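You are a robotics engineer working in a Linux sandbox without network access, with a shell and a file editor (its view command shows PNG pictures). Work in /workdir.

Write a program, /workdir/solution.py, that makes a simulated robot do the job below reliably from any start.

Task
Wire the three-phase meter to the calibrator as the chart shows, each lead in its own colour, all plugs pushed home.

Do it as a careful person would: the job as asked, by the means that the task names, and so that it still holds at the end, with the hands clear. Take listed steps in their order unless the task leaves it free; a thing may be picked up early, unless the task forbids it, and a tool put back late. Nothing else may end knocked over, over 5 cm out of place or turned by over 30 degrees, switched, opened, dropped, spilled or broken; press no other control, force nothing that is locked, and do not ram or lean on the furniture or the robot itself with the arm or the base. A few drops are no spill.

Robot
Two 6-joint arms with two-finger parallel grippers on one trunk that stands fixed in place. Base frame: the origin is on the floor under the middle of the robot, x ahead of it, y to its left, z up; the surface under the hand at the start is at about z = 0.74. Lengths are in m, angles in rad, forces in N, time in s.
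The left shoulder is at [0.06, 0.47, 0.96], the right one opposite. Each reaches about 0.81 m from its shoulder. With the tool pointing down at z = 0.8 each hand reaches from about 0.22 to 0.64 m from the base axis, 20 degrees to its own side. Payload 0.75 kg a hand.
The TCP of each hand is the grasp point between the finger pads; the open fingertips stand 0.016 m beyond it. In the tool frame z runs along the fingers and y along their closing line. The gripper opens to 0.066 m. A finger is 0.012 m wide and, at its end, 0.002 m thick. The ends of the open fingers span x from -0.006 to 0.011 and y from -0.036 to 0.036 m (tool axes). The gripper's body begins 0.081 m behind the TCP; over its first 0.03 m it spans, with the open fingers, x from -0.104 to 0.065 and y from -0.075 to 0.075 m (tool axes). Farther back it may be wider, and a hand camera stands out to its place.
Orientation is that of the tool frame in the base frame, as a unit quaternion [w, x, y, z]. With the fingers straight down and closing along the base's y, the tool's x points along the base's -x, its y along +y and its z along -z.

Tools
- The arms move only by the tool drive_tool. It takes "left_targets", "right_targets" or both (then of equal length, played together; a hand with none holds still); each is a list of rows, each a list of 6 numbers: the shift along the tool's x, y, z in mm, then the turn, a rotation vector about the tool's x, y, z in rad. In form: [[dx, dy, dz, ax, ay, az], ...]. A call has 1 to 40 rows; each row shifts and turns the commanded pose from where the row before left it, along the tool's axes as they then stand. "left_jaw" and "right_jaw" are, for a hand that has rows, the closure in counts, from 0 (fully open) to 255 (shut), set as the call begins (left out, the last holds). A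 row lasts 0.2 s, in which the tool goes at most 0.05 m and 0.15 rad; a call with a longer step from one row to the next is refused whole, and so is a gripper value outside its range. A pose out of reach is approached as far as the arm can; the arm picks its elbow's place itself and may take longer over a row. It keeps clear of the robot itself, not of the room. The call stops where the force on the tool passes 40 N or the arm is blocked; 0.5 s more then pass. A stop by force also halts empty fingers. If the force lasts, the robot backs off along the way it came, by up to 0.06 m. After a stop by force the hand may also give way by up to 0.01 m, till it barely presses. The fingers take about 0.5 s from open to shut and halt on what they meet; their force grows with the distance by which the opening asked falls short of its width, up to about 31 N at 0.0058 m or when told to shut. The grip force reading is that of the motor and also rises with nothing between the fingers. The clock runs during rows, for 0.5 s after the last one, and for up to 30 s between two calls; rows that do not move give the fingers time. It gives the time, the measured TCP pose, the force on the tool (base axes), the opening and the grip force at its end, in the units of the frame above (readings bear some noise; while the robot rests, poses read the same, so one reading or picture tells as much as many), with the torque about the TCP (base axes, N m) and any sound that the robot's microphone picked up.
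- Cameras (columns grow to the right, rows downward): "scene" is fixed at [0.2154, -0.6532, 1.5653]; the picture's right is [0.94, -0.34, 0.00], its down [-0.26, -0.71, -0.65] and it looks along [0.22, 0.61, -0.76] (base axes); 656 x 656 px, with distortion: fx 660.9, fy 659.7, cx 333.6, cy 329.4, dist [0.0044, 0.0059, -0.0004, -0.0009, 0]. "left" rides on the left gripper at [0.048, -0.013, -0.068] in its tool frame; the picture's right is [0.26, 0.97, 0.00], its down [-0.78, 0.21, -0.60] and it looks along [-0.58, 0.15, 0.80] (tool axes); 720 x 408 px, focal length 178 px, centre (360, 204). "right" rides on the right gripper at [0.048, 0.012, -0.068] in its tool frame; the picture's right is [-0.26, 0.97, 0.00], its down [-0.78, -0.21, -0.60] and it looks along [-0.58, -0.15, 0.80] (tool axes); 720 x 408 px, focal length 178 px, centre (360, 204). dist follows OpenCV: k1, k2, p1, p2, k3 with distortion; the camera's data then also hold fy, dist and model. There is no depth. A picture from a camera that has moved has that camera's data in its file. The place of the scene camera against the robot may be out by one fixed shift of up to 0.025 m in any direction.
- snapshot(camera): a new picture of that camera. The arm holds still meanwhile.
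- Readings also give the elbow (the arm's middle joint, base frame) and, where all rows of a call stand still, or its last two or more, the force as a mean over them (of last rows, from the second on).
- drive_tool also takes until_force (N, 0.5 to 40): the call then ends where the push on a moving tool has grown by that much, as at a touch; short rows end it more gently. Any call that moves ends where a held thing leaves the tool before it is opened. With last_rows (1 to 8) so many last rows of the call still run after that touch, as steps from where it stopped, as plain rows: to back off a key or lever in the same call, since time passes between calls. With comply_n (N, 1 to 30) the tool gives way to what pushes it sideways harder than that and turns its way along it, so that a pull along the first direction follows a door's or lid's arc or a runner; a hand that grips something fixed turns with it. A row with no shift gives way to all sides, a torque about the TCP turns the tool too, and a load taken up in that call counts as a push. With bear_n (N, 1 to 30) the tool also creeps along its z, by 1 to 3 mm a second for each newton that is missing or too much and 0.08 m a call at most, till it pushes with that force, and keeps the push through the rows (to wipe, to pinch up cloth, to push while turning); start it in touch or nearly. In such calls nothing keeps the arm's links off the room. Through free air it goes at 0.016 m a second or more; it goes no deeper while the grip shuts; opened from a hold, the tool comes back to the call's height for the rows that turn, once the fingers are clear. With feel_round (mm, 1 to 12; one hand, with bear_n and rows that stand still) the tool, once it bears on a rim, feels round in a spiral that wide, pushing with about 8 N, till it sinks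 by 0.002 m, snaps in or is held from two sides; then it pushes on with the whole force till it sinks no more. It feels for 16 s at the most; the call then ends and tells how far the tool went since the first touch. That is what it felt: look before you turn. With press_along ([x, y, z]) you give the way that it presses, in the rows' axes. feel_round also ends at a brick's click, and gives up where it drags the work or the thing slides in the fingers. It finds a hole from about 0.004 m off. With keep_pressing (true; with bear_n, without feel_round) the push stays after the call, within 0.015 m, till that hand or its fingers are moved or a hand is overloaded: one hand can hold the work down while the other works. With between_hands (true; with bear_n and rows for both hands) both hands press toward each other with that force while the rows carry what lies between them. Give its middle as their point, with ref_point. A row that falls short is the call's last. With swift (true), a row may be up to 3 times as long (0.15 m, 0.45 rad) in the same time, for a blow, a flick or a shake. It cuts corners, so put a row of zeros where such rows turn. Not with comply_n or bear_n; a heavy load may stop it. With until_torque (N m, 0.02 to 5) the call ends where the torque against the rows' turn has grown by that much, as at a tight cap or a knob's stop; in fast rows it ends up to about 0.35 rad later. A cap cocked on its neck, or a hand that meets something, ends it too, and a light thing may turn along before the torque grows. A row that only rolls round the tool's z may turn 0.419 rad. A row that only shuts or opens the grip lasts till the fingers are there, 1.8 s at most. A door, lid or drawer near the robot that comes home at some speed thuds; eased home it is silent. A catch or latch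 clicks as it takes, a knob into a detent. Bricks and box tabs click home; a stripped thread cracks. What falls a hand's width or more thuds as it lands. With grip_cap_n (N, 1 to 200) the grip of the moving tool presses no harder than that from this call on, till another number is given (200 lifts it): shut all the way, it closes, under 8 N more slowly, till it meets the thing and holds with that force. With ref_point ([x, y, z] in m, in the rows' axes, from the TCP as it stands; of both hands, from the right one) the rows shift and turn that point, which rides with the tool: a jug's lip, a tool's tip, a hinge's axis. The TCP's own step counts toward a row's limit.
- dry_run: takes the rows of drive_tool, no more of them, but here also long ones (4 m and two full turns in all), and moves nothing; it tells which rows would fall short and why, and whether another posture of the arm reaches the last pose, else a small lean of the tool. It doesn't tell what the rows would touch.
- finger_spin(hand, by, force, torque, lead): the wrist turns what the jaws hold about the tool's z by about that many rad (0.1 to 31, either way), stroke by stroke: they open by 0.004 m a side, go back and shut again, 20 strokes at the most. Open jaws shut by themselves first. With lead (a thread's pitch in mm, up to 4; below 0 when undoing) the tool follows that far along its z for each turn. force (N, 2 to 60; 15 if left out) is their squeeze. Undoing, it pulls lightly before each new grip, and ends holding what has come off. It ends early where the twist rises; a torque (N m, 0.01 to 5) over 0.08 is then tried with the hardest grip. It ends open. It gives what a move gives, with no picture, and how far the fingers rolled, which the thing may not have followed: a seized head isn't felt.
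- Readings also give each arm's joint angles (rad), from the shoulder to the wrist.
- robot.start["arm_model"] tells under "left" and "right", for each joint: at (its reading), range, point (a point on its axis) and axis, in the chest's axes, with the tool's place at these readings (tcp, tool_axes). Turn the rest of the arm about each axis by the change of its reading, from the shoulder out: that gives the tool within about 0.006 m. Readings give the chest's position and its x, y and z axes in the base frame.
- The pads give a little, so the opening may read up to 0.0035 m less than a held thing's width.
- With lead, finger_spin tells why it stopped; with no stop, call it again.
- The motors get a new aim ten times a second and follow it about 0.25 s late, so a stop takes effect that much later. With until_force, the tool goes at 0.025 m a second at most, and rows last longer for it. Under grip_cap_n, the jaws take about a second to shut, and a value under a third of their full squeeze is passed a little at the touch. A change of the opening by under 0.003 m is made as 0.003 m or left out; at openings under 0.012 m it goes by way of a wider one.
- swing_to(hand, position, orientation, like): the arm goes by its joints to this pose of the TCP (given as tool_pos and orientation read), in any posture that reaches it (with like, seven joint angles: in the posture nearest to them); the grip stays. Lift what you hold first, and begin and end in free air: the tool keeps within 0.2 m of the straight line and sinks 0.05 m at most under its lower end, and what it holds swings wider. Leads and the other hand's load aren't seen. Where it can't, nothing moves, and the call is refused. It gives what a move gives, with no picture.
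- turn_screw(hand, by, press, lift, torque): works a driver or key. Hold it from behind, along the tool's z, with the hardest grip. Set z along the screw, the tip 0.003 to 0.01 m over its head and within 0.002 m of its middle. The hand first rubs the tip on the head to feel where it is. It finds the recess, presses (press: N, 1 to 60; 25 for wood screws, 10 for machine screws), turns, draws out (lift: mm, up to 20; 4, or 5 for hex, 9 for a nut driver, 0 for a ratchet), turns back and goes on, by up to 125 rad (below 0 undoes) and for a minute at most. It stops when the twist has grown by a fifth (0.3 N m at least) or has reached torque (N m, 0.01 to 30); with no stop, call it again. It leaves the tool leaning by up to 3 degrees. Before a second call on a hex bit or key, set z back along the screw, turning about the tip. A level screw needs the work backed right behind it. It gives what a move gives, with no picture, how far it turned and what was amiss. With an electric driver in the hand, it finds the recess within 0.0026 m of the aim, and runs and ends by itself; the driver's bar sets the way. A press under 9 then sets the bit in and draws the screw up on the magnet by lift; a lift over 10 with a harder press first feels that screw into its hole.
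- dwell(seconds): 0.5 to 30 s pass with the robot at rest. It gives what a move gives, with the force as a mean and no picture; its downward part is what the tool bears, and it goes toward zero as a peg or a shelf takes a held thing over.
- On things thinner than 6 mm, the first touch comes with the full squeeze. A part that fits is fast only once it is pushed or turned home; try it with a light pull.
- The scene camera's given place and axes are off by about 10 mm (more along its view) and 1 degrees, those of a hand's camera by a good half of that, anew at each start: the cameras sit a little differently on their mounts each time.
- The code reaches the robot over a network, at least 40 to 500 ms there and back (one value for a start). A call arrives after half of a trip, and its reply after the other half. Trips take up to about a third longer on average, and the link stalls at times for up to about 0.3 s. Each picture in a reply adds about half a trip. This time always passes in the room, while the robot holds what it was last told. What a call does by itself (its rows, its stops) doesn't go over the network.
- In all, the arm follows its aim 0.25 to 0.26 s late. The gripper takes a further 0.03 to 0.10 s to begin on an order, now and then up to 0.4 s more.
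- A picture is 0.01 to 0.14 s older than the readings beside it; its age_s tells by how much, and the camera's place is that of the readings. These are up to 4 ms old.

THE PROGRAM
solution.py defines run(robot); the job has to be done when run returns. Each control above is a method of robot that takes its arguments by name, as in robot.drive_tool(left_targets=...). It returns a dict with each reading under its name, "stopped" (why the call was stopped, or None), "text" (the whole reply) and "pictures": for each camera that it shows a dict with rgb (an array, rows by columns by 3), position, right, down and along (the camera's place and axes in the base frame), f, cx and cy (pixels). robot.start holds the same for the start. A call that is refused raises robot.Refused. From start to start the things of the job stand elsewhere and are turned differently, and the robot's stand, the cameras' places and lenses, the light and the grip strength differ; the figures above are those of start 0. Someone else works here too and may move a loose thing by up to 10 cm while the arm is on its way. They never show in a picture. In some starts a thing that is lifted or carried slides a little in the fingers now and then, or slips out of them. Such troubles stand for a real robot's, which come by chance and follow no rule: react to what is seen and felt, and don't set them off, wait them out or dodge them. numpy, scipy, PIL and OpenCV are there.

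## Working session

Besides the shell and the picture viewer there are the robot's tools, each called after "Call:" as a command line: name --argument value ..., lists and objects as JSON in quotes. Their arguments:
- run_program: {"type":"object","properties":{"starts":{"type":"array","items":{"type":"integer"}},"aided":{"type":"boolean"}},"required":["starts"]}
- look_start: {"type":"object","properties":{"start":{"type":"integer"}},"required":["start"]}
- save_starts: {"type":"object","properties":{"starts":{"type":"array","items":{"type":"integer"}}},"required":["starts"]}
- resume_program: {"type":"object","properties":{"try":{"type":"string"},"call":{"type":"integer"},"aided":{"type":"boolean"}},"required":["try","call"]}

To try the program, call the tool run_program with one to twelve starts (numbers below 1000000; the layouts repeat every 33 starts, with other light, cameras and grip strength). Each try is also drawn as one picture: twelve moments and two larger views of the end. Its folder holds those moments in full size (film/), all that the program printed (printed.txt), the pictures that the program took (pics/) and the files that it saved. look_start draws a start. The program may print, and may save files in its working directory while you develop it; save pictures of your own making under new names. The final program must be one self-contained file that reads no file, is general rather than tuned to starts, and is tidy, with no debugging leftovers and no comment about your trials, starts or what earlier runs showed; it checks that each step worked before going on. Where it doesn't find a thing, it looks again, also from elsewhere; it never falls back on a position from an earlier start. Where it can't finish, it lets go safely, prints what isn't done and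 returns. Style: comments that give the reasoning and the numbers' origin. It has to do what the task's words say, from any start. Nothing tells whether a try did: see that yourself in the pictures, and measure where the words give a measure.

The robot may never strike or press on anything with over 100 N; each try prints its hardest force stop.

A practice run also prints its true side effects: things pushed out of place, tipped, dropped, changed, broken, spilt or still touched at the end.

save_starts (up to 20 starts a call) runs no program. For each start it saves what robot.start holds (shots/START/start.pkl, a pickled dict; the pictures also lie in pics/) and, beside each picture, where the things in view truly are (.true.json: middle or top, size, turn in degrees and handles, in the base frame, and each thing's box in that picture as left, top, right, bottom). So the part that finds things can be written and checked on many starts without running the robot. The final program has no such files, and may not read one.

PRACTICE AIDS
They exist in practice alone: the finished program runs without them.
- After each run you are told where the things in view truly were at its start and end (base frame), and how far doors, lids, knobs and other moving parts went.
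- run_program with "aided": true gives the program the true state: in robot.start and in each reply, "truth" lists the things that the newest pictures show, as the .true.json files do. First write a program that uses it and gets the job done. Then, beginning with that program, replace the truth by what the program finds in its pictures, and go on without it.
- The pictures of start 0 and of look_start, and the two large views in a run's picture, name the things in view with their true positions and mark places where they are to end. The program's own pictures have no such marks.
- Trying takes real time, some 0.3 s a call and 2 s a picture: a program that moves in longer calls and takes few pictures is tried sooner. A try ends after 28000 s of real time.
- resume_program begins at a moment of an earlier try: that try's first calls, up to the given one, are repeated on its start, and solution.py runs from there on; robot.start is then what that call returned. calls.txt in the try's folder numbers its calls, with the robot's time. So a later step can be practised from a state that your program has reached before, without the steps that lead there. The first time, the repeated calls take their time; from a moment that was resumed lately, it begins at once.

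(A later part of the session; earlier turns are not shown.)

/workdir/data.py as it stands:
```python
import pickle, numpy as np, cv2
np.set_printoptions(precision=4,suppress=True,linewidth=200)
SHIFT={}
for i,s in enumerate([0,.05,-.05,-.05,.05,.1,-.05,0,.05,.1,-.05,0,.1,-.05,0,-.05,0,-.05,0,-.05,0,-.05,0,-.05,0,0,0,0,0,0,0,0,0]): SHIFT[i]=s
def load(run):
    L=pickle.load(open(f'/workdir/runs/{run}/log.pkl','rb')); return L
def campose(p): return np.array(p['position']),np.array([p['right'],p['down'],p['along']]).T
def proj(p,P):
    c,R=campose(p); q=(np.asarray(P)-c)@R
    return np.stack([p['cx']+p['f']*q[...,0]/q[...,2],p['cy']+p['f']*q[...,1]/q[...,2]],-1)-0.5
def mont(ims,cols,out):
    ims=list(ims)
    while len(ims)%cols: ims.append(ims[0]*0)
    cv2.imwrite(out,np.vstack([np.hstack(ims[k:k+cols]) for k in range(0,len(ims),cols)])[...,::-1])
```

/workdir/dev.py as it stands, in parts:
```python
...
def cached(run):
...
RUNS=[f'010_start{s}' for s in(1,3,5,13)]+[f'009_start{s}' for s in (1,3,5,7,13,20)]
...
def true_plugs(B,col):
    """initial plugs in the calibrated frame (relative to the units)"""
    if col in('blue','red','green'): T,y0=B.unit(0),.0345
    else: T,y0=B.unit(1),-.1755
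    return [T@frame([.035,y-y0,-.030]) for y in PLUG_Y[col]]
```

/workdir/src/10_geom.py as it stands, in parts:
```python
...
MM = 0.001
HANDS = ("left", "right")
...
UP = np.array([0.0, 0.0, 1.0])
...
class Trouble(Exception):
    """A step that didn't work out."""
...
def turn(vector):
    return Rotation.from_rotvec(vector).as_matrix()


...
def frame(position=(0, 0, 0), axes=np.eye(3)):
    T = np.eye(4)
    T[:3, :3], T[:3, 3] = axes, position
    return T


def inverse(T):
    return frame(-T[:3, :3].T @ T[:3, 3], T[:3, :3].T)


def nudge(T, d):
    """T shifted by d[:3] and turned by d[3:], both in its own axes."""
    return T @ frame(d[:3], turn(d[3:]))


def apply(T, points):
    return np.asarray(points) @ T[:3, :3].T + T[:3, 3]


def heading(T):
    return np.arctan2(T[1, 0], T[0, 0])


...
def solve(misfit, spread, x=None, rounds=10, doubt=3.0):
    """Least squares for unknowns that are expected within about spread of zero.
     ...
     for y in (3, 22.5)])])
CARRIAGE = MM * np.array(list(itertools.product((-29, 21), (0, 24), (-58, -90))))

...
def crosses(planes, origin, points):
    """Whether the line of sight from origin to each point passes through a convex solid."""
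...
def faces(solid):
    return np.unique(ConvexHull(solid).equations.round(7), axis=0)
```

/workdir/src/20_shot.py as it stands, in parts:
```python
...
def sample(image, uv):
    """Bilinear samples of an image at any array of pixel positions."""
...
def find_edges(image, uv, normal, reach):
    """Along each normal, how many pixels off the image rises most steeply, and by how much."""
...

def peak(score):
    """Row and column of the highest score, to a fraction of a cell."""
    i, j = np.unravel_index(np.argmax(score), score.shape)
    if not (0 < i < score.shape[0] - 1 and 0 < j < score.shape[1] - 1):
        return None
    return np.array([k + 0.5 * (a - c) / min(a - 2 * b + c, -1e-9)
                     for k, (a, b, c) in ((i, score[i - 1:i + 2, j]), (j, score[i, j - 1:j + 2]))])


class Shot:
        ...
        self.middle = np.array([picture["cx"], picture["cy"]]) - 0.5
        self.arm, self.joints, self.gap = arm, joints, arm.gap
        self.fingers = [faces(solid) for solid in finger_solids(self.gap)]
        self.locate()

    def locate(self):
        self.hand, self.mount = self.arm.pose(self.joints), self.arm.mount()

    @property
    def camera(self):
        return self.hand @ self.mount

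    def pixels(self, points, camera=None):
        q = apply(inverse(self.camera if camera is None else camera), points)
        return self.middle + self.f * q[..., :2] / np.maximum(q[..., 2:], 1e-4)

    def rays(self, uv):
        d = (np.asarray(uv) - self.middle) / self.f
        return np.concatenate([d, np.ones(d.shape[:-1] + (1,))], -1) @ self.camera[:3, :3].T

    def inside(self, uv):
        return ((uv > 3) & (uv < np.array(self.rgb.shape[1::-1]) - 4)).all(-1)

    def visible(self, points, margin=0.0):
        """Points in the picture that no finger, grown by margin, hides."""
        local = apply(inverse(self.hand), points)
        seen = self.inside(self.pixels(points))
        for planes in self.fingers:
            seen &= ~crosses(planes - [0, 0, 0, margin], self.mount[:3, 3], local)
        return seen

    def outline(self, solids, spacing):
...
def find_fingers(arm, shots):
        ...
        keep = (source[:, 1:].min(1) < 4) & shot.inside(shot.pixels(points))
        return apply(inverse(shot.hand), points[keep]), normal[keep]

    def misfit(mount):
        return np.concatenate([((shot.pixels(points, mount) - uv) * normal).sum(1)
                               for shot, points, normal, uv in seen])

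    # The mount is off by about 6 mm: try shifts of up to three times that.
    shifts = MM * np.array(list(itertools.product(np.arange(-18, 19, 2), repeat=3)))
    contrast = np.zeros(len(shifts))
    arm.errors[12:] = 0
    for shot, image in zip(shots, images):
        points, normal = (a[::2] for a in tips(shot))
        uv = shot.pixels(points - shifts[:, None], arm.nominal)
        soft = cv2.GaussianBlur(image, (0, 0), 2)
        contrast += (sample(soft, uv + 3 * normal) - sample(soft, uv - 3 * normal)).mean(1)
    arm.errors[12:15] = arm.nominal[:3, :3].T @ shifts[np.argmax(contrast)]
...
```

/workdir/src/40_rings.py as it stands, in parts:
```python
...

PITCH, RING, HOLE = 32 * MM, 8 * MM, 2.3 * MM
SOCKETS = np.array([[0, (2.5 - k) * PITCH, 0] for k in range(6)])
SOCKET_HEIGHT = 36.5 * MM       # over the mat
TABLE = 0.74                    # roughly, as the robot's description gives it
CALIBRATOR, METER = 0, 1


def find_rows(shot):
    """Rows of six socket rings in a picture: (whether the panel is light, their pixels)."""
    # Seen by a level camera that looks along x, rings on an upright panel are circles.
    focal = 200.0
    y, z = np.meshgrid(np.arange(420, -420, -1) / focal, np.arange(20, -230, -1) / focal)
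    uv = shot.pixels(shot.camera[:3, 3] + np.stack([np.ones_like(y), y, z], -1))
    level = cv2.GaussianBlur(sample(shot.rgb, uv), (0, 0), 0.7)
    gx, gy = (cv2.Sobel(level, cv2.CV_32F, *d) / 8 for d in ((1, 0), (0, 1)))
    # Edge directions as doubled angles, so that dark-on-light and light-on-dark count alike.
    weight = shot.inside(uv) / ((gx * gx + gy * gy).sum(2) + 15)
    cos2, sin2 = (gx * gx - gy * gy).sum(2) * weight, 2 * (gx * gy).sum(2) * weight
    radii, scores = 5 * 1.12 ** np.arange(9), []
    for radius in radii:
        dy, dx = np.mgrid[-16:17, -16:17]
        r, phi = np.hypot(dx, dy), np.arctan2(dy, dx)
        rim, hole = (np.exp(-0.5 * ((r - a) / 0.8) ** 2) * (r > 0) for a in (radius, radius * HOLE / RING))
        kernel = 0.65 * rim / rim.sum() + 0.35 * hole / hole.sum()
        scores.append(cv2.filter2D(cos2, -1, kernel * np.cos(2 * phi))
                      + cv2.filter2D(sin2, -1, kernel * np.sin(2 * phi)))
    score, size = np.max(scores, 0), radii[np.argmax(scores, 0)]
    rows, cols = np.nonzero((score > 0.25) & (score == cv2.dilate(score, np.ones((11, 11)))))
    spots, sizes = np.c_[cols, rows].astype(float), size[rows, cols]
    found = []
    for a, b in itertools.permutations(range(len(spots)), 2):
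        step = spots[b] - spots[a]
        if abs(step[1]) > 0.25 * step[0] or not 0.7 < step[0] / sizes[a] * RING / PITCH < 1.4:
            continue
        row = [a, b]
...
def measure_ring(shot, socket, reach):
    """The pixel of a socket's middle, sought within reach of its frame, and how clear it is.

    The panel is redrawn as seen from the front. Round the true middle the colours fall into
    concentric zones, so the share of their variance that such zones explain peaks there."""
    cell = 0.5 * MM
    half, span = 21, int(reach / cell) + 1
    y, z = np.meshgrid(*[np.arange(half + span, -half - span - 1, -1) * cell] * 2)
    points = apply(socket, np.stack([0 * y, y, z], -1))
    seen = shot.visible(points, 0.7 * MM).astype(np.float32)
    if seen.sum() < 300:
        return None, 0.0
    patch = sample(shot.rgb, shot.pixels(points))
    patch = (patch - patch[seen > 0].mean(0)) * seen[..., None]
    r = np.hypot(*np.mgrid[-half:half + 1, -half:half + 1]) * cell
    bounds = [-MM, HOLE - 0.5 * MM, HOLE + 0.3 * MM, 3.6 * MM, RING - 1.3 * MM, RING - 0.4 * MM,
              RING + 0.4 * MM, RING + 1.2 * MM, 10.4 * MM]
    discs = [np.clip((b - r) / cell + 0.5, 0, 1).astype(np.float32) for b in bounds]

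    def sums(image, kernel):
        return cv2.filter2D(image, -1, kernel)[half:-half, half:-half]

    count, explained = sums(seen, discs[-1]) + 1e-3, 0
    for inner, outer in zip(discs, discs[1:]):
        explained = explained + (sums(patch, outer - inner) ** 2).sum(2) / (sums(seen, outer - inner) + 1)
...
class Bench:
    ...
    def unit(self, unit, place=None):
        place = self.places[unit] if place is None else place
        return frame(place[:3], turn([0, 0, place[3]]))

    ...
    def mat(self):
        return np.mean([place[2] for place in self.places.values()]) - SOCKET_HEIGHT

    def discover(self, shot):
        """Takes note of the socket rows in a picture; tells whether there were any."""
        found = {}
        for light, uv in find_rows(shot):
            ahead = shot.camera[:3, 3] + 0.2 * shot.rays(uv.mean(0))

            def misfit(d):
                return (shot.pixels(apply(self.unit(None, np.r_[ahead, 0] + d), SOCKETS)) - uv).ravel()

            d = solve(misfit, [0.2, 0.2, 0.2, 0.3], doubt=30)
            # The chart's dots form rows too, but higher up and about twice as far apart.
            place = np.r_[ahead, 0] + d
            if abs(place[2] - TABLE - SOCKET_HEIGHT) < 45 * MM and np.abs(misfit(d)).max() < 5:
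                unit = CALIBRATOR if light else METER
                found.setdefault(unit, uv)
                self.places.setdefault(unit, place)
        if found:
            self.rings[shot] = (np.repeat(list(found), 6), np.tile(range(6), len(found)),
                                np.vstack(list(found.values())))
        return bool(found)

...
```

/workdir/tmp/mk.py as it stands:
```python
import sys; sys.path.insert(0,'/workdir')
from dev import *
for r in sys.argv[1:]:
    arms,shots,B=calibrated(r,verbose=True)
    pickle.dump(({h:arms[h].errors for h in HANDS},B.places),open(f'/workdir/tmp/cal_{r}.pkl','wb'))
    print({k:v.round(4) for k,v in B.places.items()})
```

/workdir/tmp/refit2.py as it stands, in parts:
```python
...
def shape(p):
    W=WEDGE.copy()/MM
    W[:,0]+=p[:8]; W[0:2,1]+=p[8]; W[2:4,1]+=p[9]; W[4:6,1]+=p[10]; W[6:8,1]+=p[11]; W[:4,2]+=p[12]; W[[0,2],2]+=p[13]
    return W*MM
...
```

```bash
cd /workdir && python - <<'E'
s=open('src/40_rings.py').read()
s=s.replace("PITCH, RING, HOLE = 32 * MM, 8 * MM, 2.3 * MM","PITCH, RING, HOLE = 32 * MM, 8.8 * MM, 2.3 * MM")
s=s.replace("""CALIBRATOR, METER = 0, 1
""","""CALIBRATOR, METER = 0, 1
CASES = [box((0, 110), (-102, 102), (-36.5, top)) for top in (54, 35)]
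""")
old=s[s.index("    level = cv2.GaussianBlur(sample(shot.rgb, uv), (0, 0), 0.7)"):s.index("    score, size = np.max")]
new='''    level = sample(shot.rgb, uv)
    radii = 5 * 1.12 ** np.arange(9)
    scores = roundness(level, shot.inside(uv), [((r, 0.65), (r * HOLE / RING, 0.35)) for r in radii])
'''
s=s.replace(old,new)
s=s.replace("half, span = 21, int(reach / cell) + 1","half, span = 23, int(reach / cell) + 1").replace("RING + 1.2 * MM, 10.4 * MM]","RING + 1.2 * MM, RING + 2.4 * MM]")
s=s.replace('''    def discover(self, shot):''','''    @property
    def middle(self):
        """A frame on the mat, between the two panels."""
        place = np.mean(list(self.places.values()), 0) - [0, 0, SOCKET_HEIGHT, 0]
        return self.unit(None, place)

    def cases(self):
        return [apply(self.unit(unit), CASES[unit]) for unit in self.places]

    def in_sight(self, shot, points, margin):
        seen = shot.visible(points, margin)
        for case in self.cases():
            seen &= ~crosses(faces(case) - [0, 0, 0, margin], shot.camera[:3, 3], points)
        return seen

    def discover(self, shot):''')
open('src/40_rings.py','w').write(s)
s=open('src/10_geom.py').read()
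s=s.replace('''def heading(T):''','''def box(*spans):
    """The corners of a box, from its spans in mm."""
    return MM * np.array(list(itertools.product(*spans)), float)


def heading(T):''')
s=s.replace("CARRIAGE = MM * np.array(list(itertools.product((-29, 21), (0, 24), (-58, -90))))","CARRIAGE = box((-29, 21), (0, 24), (-58, -90))")
open('src/10_geom.py','w').write(s)
s=open('src/20_shot.py').read()
s=s.replace('''def peak(score):''','''def roundness(image, valid, patterns):
    """For each pattern of concentric circles (radius, weight), how well the edges round each
    pixel follow it, up to 1. Edge directions go in as doubled angles, so that dark on light
    and light on dark count alike."""
    image = cv2.GaussianBlur(image, (0, 0), 0.7)
    gx, gy = (cv2.Sobel(image, cv2.CV_32F, *d) / 8 for d in ((1, 0), (0, 1)))
    weight = valid / ((gx * gx + gy * gy).sum(2) + 15)
    cos2, sin2 = (gx * gx - gy * gy).sum(2) * weight, 2 * (gx * gy).sum(2) * weight
    dy, dx = np.mgrid[-16:17, -16:17]
    r, phi = np.hypot(dx, dy), np.arctan2(dy, dx)
    scores = []
    for pattern in patterns:
        circles = [np.exp(-0.5 * ((r - radius) / 0.8) ** 2) * (r > 0) for radius, _ in pattern]
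        kernel = sum(share * circle / circle.sum() for circle, (_, share) in zip(circles, pattern))
        scores.append(cv2.filter2D(cos2, -1, kernel * np.cos(2 * phi))
                      + cv2.filter2D(sin2, -1, kernel * np.sin(2 * phi)))
    return np.array(scores)


def peak(score):''')
s=s.replace("shifts = MM * np.array(list(itertools.product(np.arange(-18, 19, 2), repeat=3)))","shifts = box(*[range(-18, 19, 2)] * 3)")
open('src/20_shot.py','w').write(s)
s=open('src/10_geom.py').read()
s=s.replace('"""The corners of a box, from its spans in mm."""','"""The corners of a box, or the points of a grid, from their x, y and z in mm."""')
open('src/10_geom.py','w').write(s)
E
cat > src/50_chart.py <<'E'


# ------------------------------------------------------- colours and the chart

HUES = ("red", "yellow", "green", "blue")
COLOURS = HUES + ("white", "black")


def paint(rgb, grey, colour):
    """How much of a lead's colour a pixel has: about 0 for the grey given, 1 for the lead.

    Hues go by saturation (about 0.5 on the leads), which shade leaves alone. White and black
    go by brightness: they are about twice and half as bright as the mat."""
    r, g, b = np.moveaxis((rgb + 8) / (grey + 8), -1, 0).astype(np.float32)
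    high, low = np.maximum(np.maximum(r, g), b), np.minimum(np.minimum(r, g), b)
    if colour == "white":
        return np.clip(np.log(low) / 0.6, -1, 1.2)
    if colour == "black":
        return np.clip(-np.log(high) / 0.6, -0.5, 2)
    lead = {"red": r - np.maximum(g, b), "yellow": np.minimum(r, g) - b,
            "green": g - np.maximum(r, b), "blue": b - np.maximum(r, g)}[colour]
    return np.clip(lead / (high + 0.1) / 0.45, 0, 1.2)


def name_colour(rgb, paper):
    hue = max(HUES, key=lambda colour: paint(rgb, paper, colour))
    if paint(rgb, paper, hue) > 0.4:
        return hue
    return "black" if paint(rgb, paper, "black") > 1 else "white"


def read_chart(shot, bench):
    """For each colour, its socket on the calibrator and on the meter; None if that isn't clear.

    The chart draws each lead as a line in its colour, from a dot in the upper row (the
    calibrator's sockets) to one in the lower row (the meter's). It leans back by 30 degrees
    behind the units, with dots of 9 mm radius 64 mm apart; the search leaves room round that."""
    board = bench.middle @ frame((0.125, 0, 0), turn([0, np.radians(30), 0]))
    y, z = np.meshgrid(np.arange(300, -300, -1) * MM, np.arange(300, 30, -1) * MM)
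    points = apply(board, np.stack([0 * y, y, z], -1))
    image, seen = sample(shot.rgb, shot.pixels(points)), bench.in_sight(shot, points, 0.0)
    dots = roundness(image, seen, [((radius, 1),) for radius in (7.5, 8.5, 9.5)]).max(0)
    near = np.clip(cv2.dilate(dots, np.ones((5, 5))), 0, 0.6)
    pitches = np.arange(52, 76, 0.5)
    scores = np.array([sum(np.roll(near, -round(k * pitch), 1) for k in range(6)) for pitch in pitches])
    rows = []
    for _ in range(2):
        p, i, j = np.unravel_index(np.argmax(scores), scores.shape)
        columns = (j + np.arange(6) * pitches[p]).round().astype(int)
        if scores[p, i, j] < 6 * 0.4 or columns[-1] >= image.shape[1] or not seen[i, columns].all():
            return None
        paper = np.median(image[i, columns[0]:columns[-1]], 0)
        spots = cv2.blur(image, (5, 5))[i, columns]
        rows.append((i, [name_colour(spot, paper) for spot in spots]))
        scores[:, max(i - 40, 0):i + 40] = 0
    (_, upper), (_, lower) = sorted(rows)
    if not set(upper) == set(lower) == set(COLOURS):
        return None
    return {colour: (upper.index(colour), lower.index(colour)) for colour in upper}
E
cat > src/60_plugs.py <<'E'


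# ------------------------------------------------------------------ the plugs
# A plug's frame: origin amid its body, x toward the pin. Sizes as measured on the plugs.

THICK, BODY, PIN, TAIL = 13 * MM, 30 * MM, 15 * MM, 28.5 * MM


def prism(x0, x1, half, radius):
    """A length of square section with rounded corners (round if radius is half); mm."""
    section = [(np.sign(c) * (half - radius) + radius * c, np.sign(s) * (half - radius) + radius * s)
               for a in np.radians(np.arange(11.25, 360, 22.5)) for c, s in [(np.cos(a), np.sin(a))]]
    return MM * np.array([(x, y, z) for x in (x0, x1) for y, z in section])


# The body, the three steps of the boot and the first bit of cable; the bare pin has no colour.
PLUG = [prism(-15, 15, 6.5, 2.5), prism(-19.5, -15, 4.3, 4.3), prism(-24, -19.5, 3.7, 3.7),
        prism(-28.5, -24, 3.1, 3.1), prism(-35, -28.5, 2, 2)]
# How far the mat reaches at most, from the middle between the panels: x, then y.
MAT = ((-0.27, 0.12), (-0.48, 0.48))


class Sight:
    """One picture, searched for the plugs of one colour."""

    def __init__(self, shot, bench, colour):
        self.shot, self.bench, self.colour = shot, bench, colour
        eye = shot.camera[:3, 3]
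        rays = shot.rays(np.mgrid[4:shot.rgb.shape[1]:8, 4:shot.rgb.shape[0]:8].reshape(2, -1).T)
        ground = eye + rays * (eye[2] - bench.mat) / np.maximum(-rays[:, 2:], 1e-3)
        x, y, _ = apply(inverse(bench.middle), ground).T
        on_mat = (x > -0.22) & (x < 0.07) & (np.abs(y) < 0.4) & bench.in_sight(shot, ground, 2 * MM)
        if on_mat.sum() < 20:
            raise Trouble("the picture shows no mat")
        self.grey = np.median(sample(shot.rgb, shot.pixels(ground[on_mat])), 0)
        self.paint = paint(shot.rgb, self.grey, colour)

    def outline(self, pose, spacing):
        """The visible outline of a plug: points in its own frame, normals in the picture, and
        the share of the whole outline that they make up."""
        shot = self.shot
        points, normal, _ = shot.outline([apply(pose, solid) for solid in PLUG], spacing)
        local = apply(inverse(pose), points)
        real = local[:, 0] > -34 * MM       # the cable goes on
        keep = real & shot.visible(points, 0.5 * MM)
        if self.colour == "black":          # no contrast against a finger
            keep &= shot.visible(shot.camera[:3, 3] + 0.3 * shot.rays(shot.pixels(points) + 3 * normal))
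        return local[keep], normal[keep], keep.sum() / max(real.sum(), 1)

    def scale(self, pose):
        """Pixels to a millimetre at a plug."""
        return self.shot.f * MM / max(apply(inverse(self.shot.camera), pose[:3, 3])[2], 0.03)

    def search(self, poses, shifts):
        """Of these poses, each with all these shifts, the one with most contrast at its outline."""
        scale = self.scale(poses[0])
        soft = cv2.GaussianBlur(self.paint, (0, 0), max(0.7 * scale, 0.5))
        best = (-np.inf, poses[0])
        for pose in poses:
            local, normal, _ = self.outline(pose, max(2 * scale, 1.5))
            if len(local) > 8:
                uv = self.shot.pixels(apply(pose, local + shifts[:, None]))
                step = max(1.5 * scale, 1.2) * normal
                contrast = (sample(soft, uv - step) - sample(soft, uv + step)).clip(-1, 0.6).mean(1)
                if contrast.max() > best[0]:
                    best = (contrast.max(), pose @ frame(shifts[np.argmax(contrast)]))
        return best[1]

    def fit(self, pose, spread):
        """The pose refined on the outline's edges, and the share of the outline that agrees.

        spread is how far each of its shifts and turns may plausibly go."""
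        scale, d, agree = self.scale(pose), np.zeros(6), 0.0
        for reach in (2.0, 1.2, 0.8):
            now = nudge(pose, d)
            local, normal, share = self.outline(now, 2)
            if share < 0.3 or len(local) < 12:
                return pose, 0.0
            uv = self.shot.pixels(apply(now, local))
            offset, rise = find_edges(-self.paint, uv, normal, max(round(2 * reach * scale) / 2, 1))
            clear = rise > 0.15
            edge, noise = uv + offset[:, None] * normal, max(0.5 * reach * scale, 0.6)

            def misfit(d):
                return ((self.shot.pixels(apply(nudge(pose, d), local)) - edge) * normal).sum(1)

            d = solve(lambda d: misfit(d)[clear] / noise, spread, d, doubt=1.0)
            agree = np.mean(clear & (np.abs(misfit(d)) < max(0.6 * scale, 0.8)))
        return nudge(pose, d), agree

    def ground_plan(self, height):
        """The picture redrawn from above at 1 mm a cell, for things at that height over the
        mat: each cell's place, its pixel and whether it is in good view."""
        x, y = np.meshgrid(*(np.arange(a, b, MM) for a, b in MAT), indexing="ij")
        places = apply(self.bench.middle, np.stack([x, y, 0 * x + height], -1))
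        some = places[::3, ::3]
        seen = self.bench.in_sight(self.shot, some, MM)
        seen &= np.linalg.norm(some - self.shot.camera[:3, 3], axis=-1) < 0.33     # a cable is 2 px wide
        return places, self.shot.pixels(places), seen.repeat(3, 0).repeat(3, 1)[:len(x), :x.shape[1]]

    def lying(self, near=None):
        """The plugs that lie on the mat, clearest first; with near, only those within 25 mm."""
        places, uv, seen = self.ground_plan(THICK / 2)
        if near is not None:
            seen &= np.linalg.norm(places - near[:3, 3], axis=-1) < 45 * MM
        plan = np.where(seen, sample(self.paint, uv), 0)
        # A plug's body is what holds a disc of 9 mm, as no cable does, but none of 35 mm.
        small, large = (cv2.morphologyEx(plan, cv2.MORPH_OPEN, cv2.getStructuringElement(cv2.MORPH_ELLIPSE, (k, k)))
                        for k in (9, 35))
        blobs = cv2.GaussianBlur((small - large) * seen, (0, 0), 5)
        found = []
        for _ in range(8):
            i, j = np.unravel_index(np.argmax(blobs), blobs.shape)
            if blobs[i, j] < 0.2:
                break
            blobs[max(i - 16, 0):i + 17, max(j - 16, 0):j + 17] = 0
            poses = [frame(places[i, j], turn(a * UP)) for a in np.radians(range(0, 360, 10))]
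            pose = self.search(poses, box(range(-14, 15, 2), np.arange(-6, 7, 1.5), [0]))
            # It may rest on a cable, a little higher or at a slope.
            pose, agree = self.fit(pose, [3 * MM, 3 * MM, 0.7 * MM, 0.05, 0.04, 0.15])
            if agree > 0.6 and all(apart(pose, other) > 10 * MM for _, other in found):
                found.append((agree, pose))
        self.agree = [a for a, _ in sorted(found, key=lambda plug: -plug[0])]
        return [pose for _, pose in sorted(found, key=lambda plug: -plug[0])
                if near is None or apart(pose, near) < 25 * MM]
E
python - <<'E'
s=open('/workdir/src/10_geom.py').read()
s=s.replace('''def heading(T):''','''def apart(A, B):
    return np.linalg.norm(A[:3, 3] - B[:3, 3])


def heading(T):''')
open('/workdir/src/10_geom.py','w').write(s)
E
cat > tmp/c2.py <<'E'
import sys; sys.path.insert(0,'/workdir')
from dev import *
for run in RUNS[:4]:
    arms,shots,B=cached(run)
    for h in HANDS:
        for s in shots[h]:
            if s.name in('chart','look2'):
                t=time.time(); print(run,h,s.name,read_chart(s,B),round(time.time()-t,2))
E
export OMP_NUM_THREADS=1; python tmp/c2.py; python tmp/mk.py 010_start1 010_start3 009_start13
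```

```text
010_start1 left look2 None 0.41
010_start1 left chart {'red': (0, 1), 'yellow': (1, 3), 'blue': (2, 4), 'black': (3, 0), 'green': (4, 5), 'white': (5, 2)} 0.36
010_start1 right look2 None 0.35
010_start1 right chart {'red': (0, 1), 'yellow': (1, 3), 'blue': (2, 4), 'black': (3, 0), 'green': (4, 5), 'white': (5, 2)} 0.34
010_start3 left look2 None 0.37
010_start3 left chart {'red': (0, 1), 'yellow': (1, 3), 'blue': (2, 4), 'black': (3, 0), 'green': (4, 5), 'white': (5, 2)} 0.37
010_start3 right look2 None 0.36
010_start3 right chart {'red': (0, 1), 'yellow': (1, 3), 'blue': (2, 4), 'black': (3, 0), 'green': (4, 5), 'white': (5, 2)} 0.31
010_start5 left look2 None 0.35
010_start5 left chart {'red': (0, 1), 'yellow': (1, 3), 'blue': (2, 4), 'black': (3, 0), 'green': (4, 5), 'white': (5, 2)} 0.34
010_start5 right look2 None 0.33
010_start5 right chart {'red': (0, 1), 'yellow': (1, 3), 'blue': (2, 4), 'black': (3, 0), 'green': (4, 5), 'white': (5, 2)} 0.35
010_start13 left look2 None 0.36
010_start13 left chart {'red': (0, 1), 'yellow': (1, 3), 'blue': (2, 4), 'black': (3, 0), 'green': (4, 5), 'white': (5, 2)} 0.34
010_start13 right look2 None 0.34
010_start13 right chart {'red': (0, 1), 'yellow': (1, 3), 'blue': (2, 4), 'black': (3, 0), 'green': (4, 5), 'white': (5, 2)} 0.35
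010_start1 r 62 med 0.21 p90 0.69 fing 0.18 [  2.7 -15.5   1.3  50.9  67.2  -9.6   0.1   0.4   0.    0.4   0.3   2.2   4.1  -2.    0.1   9.8   1.4  12.5]
010_start1 l 64 med 0.08 p90 0.25 fing 0.16 [ 11.9   9.4  -0.3 -18.7  -7.2  75.4  -2.3   1.2   4.7   0.1   0.   -0.4   0.6  -1.4  -6.1   5.   -2.3  -8.8]
{1: array([ 0.5184, -0.1263,  0.7845, -0.0077]), 0: array([ 0.5202,  0.0836,  0.7842, -0.0083])}
010_start3 r 67 med 0.09 p90 0.27 fing 0.17 [  1.3   3.5  -5.9 -49.5   7.5  -1.6   0.1   0.2  -0.1  -0.4   0.3  -0.4  -2.9  -6.8  -6.5  -0.3   0.1   1. ]
010_start3 l 43 med 0.06 p90 0.16 fing 0.12 [-2.8 -5.8  0.9 17.8 -8.1 -5.7  0.8  0.2 -0.5 -0.1 -0.7  1.3  3.2  1.4 -4.1 -6.8  0.   4.6]
{1: array([ 0.5256, -0.2282,  0.786 , -0.0057]), 0: array([ 0.5262, -0.018 ,  0.7861, -0.0038])}
009_start13 r 55 med 0.11 p90 0.31 fing 0.14 [  0.2   6.5  -4.3 -17.2  23.3  40.9  -0.   -0.    0.   -0.2  -1.1  -0.9  -0.5  -3.3  11.4  -8.5   3.   -5.8]
009_start13 l 34 med 0.06 p90 0.22 fing 0.16 [ 22.7  13.1   4.9 -76.    8.5   5.5  -0.9  -2.    3.2  -0.1   0.2  -0.3  -4.5   1.  -10.2   1.2   5.8  -0.2]
{1: array([ 0.5203, -0.2228,  0.7812,  0.0031]), 0: array([ 0.5196, -0.0127,  0.7813,  0.0029])}
```

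```bash
cd /workdir && cat > tmp/c3.py <<'E'
import sys; sys.path.insert(0,'/workdir')
from dev import *
for run in sys.argv[1:]:
    arms,shots,B=cached(run)
    for h in HANDS:
        for k,s in enumerate(shots[h]):
            if s.name not in('pre','pre2','top','leads0','leads1'): continue
            t=time.time(); out=[]
            for c in COLOURS:
                try: S_=Sight(s,B,c)
                except Trouble as e: out.append(str(e)); break
                f=S_.lying(); tr=true_plugs(B,c); hit=set()
                for P,a in zip(f,S_.agree):
                    e=[inverse(T)@P for T in tr]; i=int(np.argmin([np.linalg.norm(x[:3,3]) for x in e])); e=e[i]
                    if np.linalg.norm(e[:3,3])<.008 and abs(heading(e))<.3: hit.add(i); out.append('%s%d(%.0f,%.0f,%.0f°|%.2f)'%(c[:3],i,e[0,3]*1e3,e[1,3]*1e3,np.degrees(heading(e)),a))
                    else: out.append('FALSE-%s(%.3f,%.3f,%.0f|%.2f)'%(c,P[0,3],P[1,3],np.degrees(heading(P)),a))
                for i,T in enumerate(tr):
                    if i not in hit and B.in_sight(s,apply(T,box((-28,15),(-7,7),[0])),MM).all() and apart(T,s.camera)<.3: out.append('MISS-%s%d(%.2f)'%(c,i,apart(T,s.camera)))
            print(run[4:],h[0],k,s.name,' '.join(out),'%.1fs'%(time.time()-t))
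E
export OMP_NUM_THREADS=1; (python tmp/c3.py 010_start1 010_start3 > tmp/o1.txt 2>&1 & python tmp/c3.py 010_start5 010_start13 > tmp/o2.txt 2>&1; wait); cat tmp/o1.txt tmp/o2.txt
```

```text
start1 l 11 top FALSE-white(0.406,0.229,180|0.74) 3.2s
start1 l 12 top red1(-3,-0,-0°|0.98) red0(-4,0,-0°|0.94) gre1(-4,-1,-2°|0.97) gre0(-4,-0,-0°|0.96) blu1(-4,0,-0°|0.87) blu0(-4,1,-0°|0.83) FALSE-black(0.528,0.372,-177|0.65) 4.0s
start1 l 13 top red0(-4,-0,0°|0.95) red1(-4,-0,0°|0.91) gre0(-3,-1,0°|0.96) blu1(-4,-0,0°|0.89) blu0(-4,0,-1°|0.79) 3.8s
start1 l 15 pre red0(-4,-0,1°|0.96) red1(-4,0,0°|0.86) gre0(-3,-0,-1°|0.98) gre1(-3,-0,-1°|0.94) blu1(-4,-0,1°|0.92) blu0(-4,-0,1°|0.85) 3.7s
start1 l 16 pre red0(-4,-0,1°|0.93) red1(-4,0,0°|0.87) gre1(-2,-1,-2°|0.97) gre0(-3,-0,-1°|0.95) blu1(-4,-0,2°|0.96) blu0(-5,-1,1°|0.90) FALSE-white(0.512,0.341,-179|0.63) 3.4s
start1 r 11 top  2.8s
start1 r 12 top FALSE-red(0.549,-0.290,-0|0.67) yel1(-3,0,-1°|0.69) whi1(-3,0,-0°|0.89) whi0(-4,0,0°|0.88) MISS-black0(0.24) MISS-black1(0.25) 3.1s
start1 r 13 top FALSE-red(0.547,-0.290,-1|0.71) yel0(-4,-1,2°|0.89) yel1(-5,-0,-1°|0.80) whi1(-4,-0,-0°|0.98) whi0(-4,-0,-0°|0.93) MISS-black0(0.26) MISS-black1(0.26) 3.2s
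start1 r 15 pre FALSE-red(0.550,-0.262,1|0.86) FALSE-red(0.550,-0.290,-0|0.83) yel0(-2,-0,1°|0.92) yel1(-2,1,1°|0.86) whi1(-2,-0,-1°|0.94) whi0(-2,0,-0°|0.92) bla0(-1,-1,-1°|0.90) bla1(-1,-2,-0°|0.90) 2.7s
start1 r 16 pre FALSE-red(0.550,-0.290,0|0.91) FALSE-red(0.550,-0.262,1|0.87) yel0(-2,-0,1°|0.92) yel1(-3,-0,0°|0.91) whi1(-1,-0,-1°|1.00) whi0(-1,0,-0°|0.99) FALSE-white(0.480,-0.356,0|0.64) bla1(0,-3,-1°|0.98) bla0(0,-2,0°|0.82) FALSE-black(0.551,-0.304,-180|0.61) 2.8s
start3 l 11 top red1(-3,-0,0°|0.94) FALSE-red(0.547,0.174,1|0.62) gre1(-3,-0,-0°|0.86) gre0(-2,0,1°|0.81) 2.8s
start3 l 12 top red0(-2,-0,-0°|1.00) red1(-2,-1,-0°|0.98) gre0(-2,-1,-0°|0.98) blu1(-2,-0,0°|1.00) blu0(-2,0,0°|0.94) FALSE-black(0.376,0.271,-0|0.75) FALSE-black(0.531,0.271,178|0.65) 3.5s
start3 l 13 top red1(-3,-1,0°|0.96) red0(-3,-1,-0°|0.96) gre0(-2,-1,-0°|0.96) gre1(-2,-1,-1°|0.87) blu0(-3,-0,-0°|0.95) blu1(-3,-0,1°|0.94) 4.2s
start3 l 15 pre red1(-2,-0,-0°|0.97) red0(-2,-0,0°|0.97) gre0(-2,-1,-2°|0.98) gre1(-2,-1,-1°|0.94) blu1(-2,0,1°|0.98) blu0(-2,0,1°|0.96) FALSE-white(0.524,0.136,177|0.68) FALSE-black(0.495,0.269,-176|0.65) 3.8s
start3 l 16 pre red0(-2,-0,0°|0.95) red1(-3,-0,0°|0.93) gre0(-1,-1,-1°|0.97) gre1(-1,-2,0°|0.91) blu0(-3,0,1°|0.94) blu1(-2,-0,1°|0.93) FALSE-white(0.520,0.135,-3|0.85) FALSE-black(0.561,0.247,-175|0.60) 3.9s
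start3 r 11 top  3.1s
start3 r 12 top yel1(-2,-0,0°|0.65) FALSE-yellow(0.549,-0.364,1|0.63) whi1(-2,-1,0°|0.96) whi0(-3,-0,0°|0.96) MISS-black0(0.24) MISS-black1(0.25) 3.3s
start3 r 13 top yel0(-3,-1,1°|0.79) yel1(-3,-1,-1°|0.78) whi1(-3,-1,-0°|0.95) whi0(-3,-1,0°|0.93) bla1(-3,-0,-2°|1.00) bla0(-3,-1,-1°|0.95) 3.1s
start3 r 15 pre FALSE-red(0.556,-0.365,0|0.64) FALSE-red(0.556,-0.393,0|0.62) yel1(-3,-1,0°|0.90) yel0(-4,-1,0°|0.76) whi0(-2,-1,-0°|0.94) whi1(-2,-1,-1°|0.94) FALSE-white(0.487,-0.485,-2|0.68) FALSE-white(0.516,-0.487,178|0.61) bla0(-1,-2,-3°|0.95) bla1(-1,-2,-3°|0.76) 3.2s
start3 r 16 pre FALSE-red(0.556,-0.365,0|0.69) yel0(-4,-1,1°|0.81) yel1(-3,-0,1°|0.74) whi1(-1,-1,-1°|0.99) whi0(-2,-0,-0°|0.98) FALSE-white(0.478,-0.487,-4|0.90) bla0(-0,-2,-1°|0.91) bla1(0,-3,-3°|0.85) 3.0s
start5 l 11 top  3.2s
start5 l 12 top red0(-2,-0,-0°|0.98) red1(-2,-0,-0°|0.96) gre0(-2,-1,-0°|1.00) blu1(-2,-0,1°|0.98) blu0(-2,0,1°|0.96) 4.1s
start5 l 13 top red1(-3,-0,0°|0.96) red0(-2,-0,-0°|0.93) gre0(-3,-1,0°|0.96) gre1(-2,-1,-1°|0.90) blu1(-2,0,0°|0.90) blu0(-3,0,-0°|0.81) 4.1s
start5 l 15 pre red0(-2,-0,0°|0.96) red1(-2,-1,-1°|0.96) gre0(-2,-1,-1°|0.95) gre1(-2,-2,-1°|0.94) blu0(-3,0,2°|0.96) blu1(-2,-0,1°|0.96) FALSE-white(0.526,0.288,176|0.68) 3.8s
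start5 l 16 pre red0(-3,-0,0°|1.00) red1(-3,-0,-1°|0.95) gre0(-2,-1,-1°|0.97) gre1(-1,-3,1°|0.92) blu1(-2,0,1°|0.97) blu0(-3,0,1°|0.94) FALSE-white(0.527,0.289,-0|0.65) FALSE-white(0.520,0.394,-177|0.62) FALSE-black(0.559,0.342,-180|0.66) 3.9s
start5 r 11 top FALSE-white(0.431,-0.218,180|0.77) FALSE-black(0.426,-0.221,-180|0.66) 2.6s
start5 r 12 top yel1(-2,0,-0°|0.87) yel0(-3,0,0°|0.81) whi0(-3,-0,-1°|1.00) whi1(-3,-0,0°|0.98) MISS-black0(0.23) MISS-black1(0.24) 3.1s
start5 r 13 top yel0(-3,-0,-0°|0.88) yel1(-2,-0,-1°|0.84) whi1(-2,-0,0°|0.96) whi0(-2,-0,-0°|0.95) MISS-black0(0.25) MISS-black1(0.26) 3.1s
start5 r 15 pre FALSE-red(0.558,-0.211,1|0.61) yel1(-3,-1,1°|0.93) yel0(-3,-1,2°|0.92) whi1(-3,-1,-1°|0.96) whi0(-2,-1,-0°|0.96) FALSE-white(0.490,-0.332,-1|0.74) FALSE-white(0.519,-0.334,177|0.66) bla0(-2,-2,-2°|0.90) bla1(-1,-3,-3°|0.83) 2.5s
start5 r 16 pre FALSE-red(0.558,-0.212,1|0.63) yel0(-3,-1,1°|0.95) yel1(-4,-1,1°|0.93) whi0(-2,-1,-0°|0.99) whi1(-2,-1,-1°|0.96) FALSE-white(0.486,-0.334,-5|0.89) bla0(-0,-3,-1°|0.97) bla1(0,-4,-2°|0.94) 2.5s
start13 l 11 top red1(-5,-0,-2°|0.90) FALSE-red(0.534,0.180,2|0.64) gre1(-5,-0,-1°|0.89) gre0(-4,0,1°|0.85) FALSE-green(0.535,0.124,1|0.63) 3.3s
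start13 l 12 top red1(-3,-1,-0°|0.94) red0(-2,-1,-1°|0.92) gre1(-4,-1,-2°|0.88) gre0(-7,-0,0°|0.68) blu1(-2,-0,-1°|0.91) blu0(-2,-0,-2°|0.83) FALSE-black(0.376,0.276,-0|0.65) 3.4s
start13 l 13 top red1(-4,-0,-0°|0.96) red0(-3,-0,-0°|0.93) gre0(-3,-0,0°|0.91) blu1(-3,-0,1°|1.00) blu0(-3,-0,-1°|0.86) 3.7s
start13 l 15 pre red0(-2,-1,-0°|0.96) red1(-3,-1,-0°|0.84) gre0(-2,-1,-1°|0.94) gre1(-2,-1,-1°|0.93) blu1(-2,-1,1°|0.87) blu0(-2,-1,1°|0.84) 3.9s
start13 l 16 pre red0(-3,-1,-0°|0.88) red1(-3,-1,-0°|0.85) gre0(-1,-1,-1°|0.96) gre1(-2,-1,-1°|0.91) blu1(-2,-1,0°|0.89) blu0(-3,-2,1°|0.86) FALSE-white(0.509,0.245,178|0.63) 3.6s
start13 r 11 top FALSE-white(0.432,0.132,-180|0.67) 2.9s
start13 r 12 top yel1(-3,-1,-1°|0.63) whi1(-3,-1,0°|0.94) whi0(-3,-1,0°|0.92) MISS-black0(0.23) MISS-black1(0.24) 3.3s
start13 r 13 top yel1(-3,-1,-1°|0.67) yel0(-3,-1,-1°|0.65) whi1(-3,-1,-0°|0.98) whi0(-3,-1,0°|0.92) bla0(-3,-1,-1°|0.98) bla1(-3,-1,-1°|0.98) 3.3s
start13 r 15 pre FALSE-red(0.553,-0.360,1|0.79) FALSE-red(0.553,-0.387,1|0.74) yel0(-3,-2,1°|0.89) yel1(-3,-1,1°|0.85) whi0(-2,-1,-0°|0.96) whi1(-2,-2,-1°|0.93) FALSE-white(0.493,-0.482,-2|0.71) bla1(-2,-3,0°|0.70) MISS-black0(0.14) 3.1s
start13 r 16 pre FALSE-red(0.552,-0.360,2|0.84) FALSE-red(0.552,-0.387,1|0.81) yel0(-4,-2,2°|0.90) yel1(-5,-2,1°|0.89) whi1(-2,-2,-1°|0.97) whi0(-2,-1,-0°|0.97) FALSE-white(0.488,-0.480,-179|0.66) FALSE-white(0.530,-0.448,-167|0.62) MISS-black1(0.14) 2.9s
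```

```bash
cd /workdir && cat >> dev.py <<'E'
def crop_overlay(s,poses,centre=None,half=70,sc=4,gamma=1.0,img=None,cols=[(255,0,255),(0,255,255),(255,255,0)]):
    c=s.pixels((poses[0] if centre is None else centre)[:3,3]).round().astype(int)
    im=s.rgb if img is None else np.repeat(img[...,None],3,2)
    M=np.array([[sc,0,-(c[0]-half)*sc+(sc-1)/2],[0,sc,-(c[1]-half)*sc+(sc-1)/2]],float)
    im=cv2.warpAffine(im,M,(2*half*sc,2*half*sc),flags=cv2.INTER_CUBIC)
    im=(255*(im.clip(0,255)/255)**gamma).astype(np.uint8)
    for k,P in enumerate(poses):
        pts,n,_=s.outline([apply(P,q) for q in PLUG]+[apply(P,prism(15,30,2,2))],2.5)
        for uv,v in zip(s.pixels(pts)@M[:,:2].T+M[:,2],s.visible(pts)):
            if v: cv2.circle(im,(int(round(uv[0])),int(round(uv[1]))),1,cols[k%len(cols)],-1)
    return im[::-1,::-1].copy()
E
rm -f tmp/a.png; cat > tmp/c4.py <<'E'
import sys; sys.path.insert(0,'/workdir')
from dev import *
ims=[]
for run in RUNS[:4]:
    arms,shots,B=cached(run)
    for k,half,sc in((13,36,6),(16,54,4)):
        s=shots['right'][k]; tr=[T@frame([-.0025,-.0007,0]) for T in true_plugs(B,'black')]
        ims.append(crop_overlay(s,tr,half=half,sc=sc,gamma=.7,cols=[(255,0,255)]))
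mont(ims,4,'tmp/a.png')
E
python tmp/c4.py
```

```text
(no output)
```

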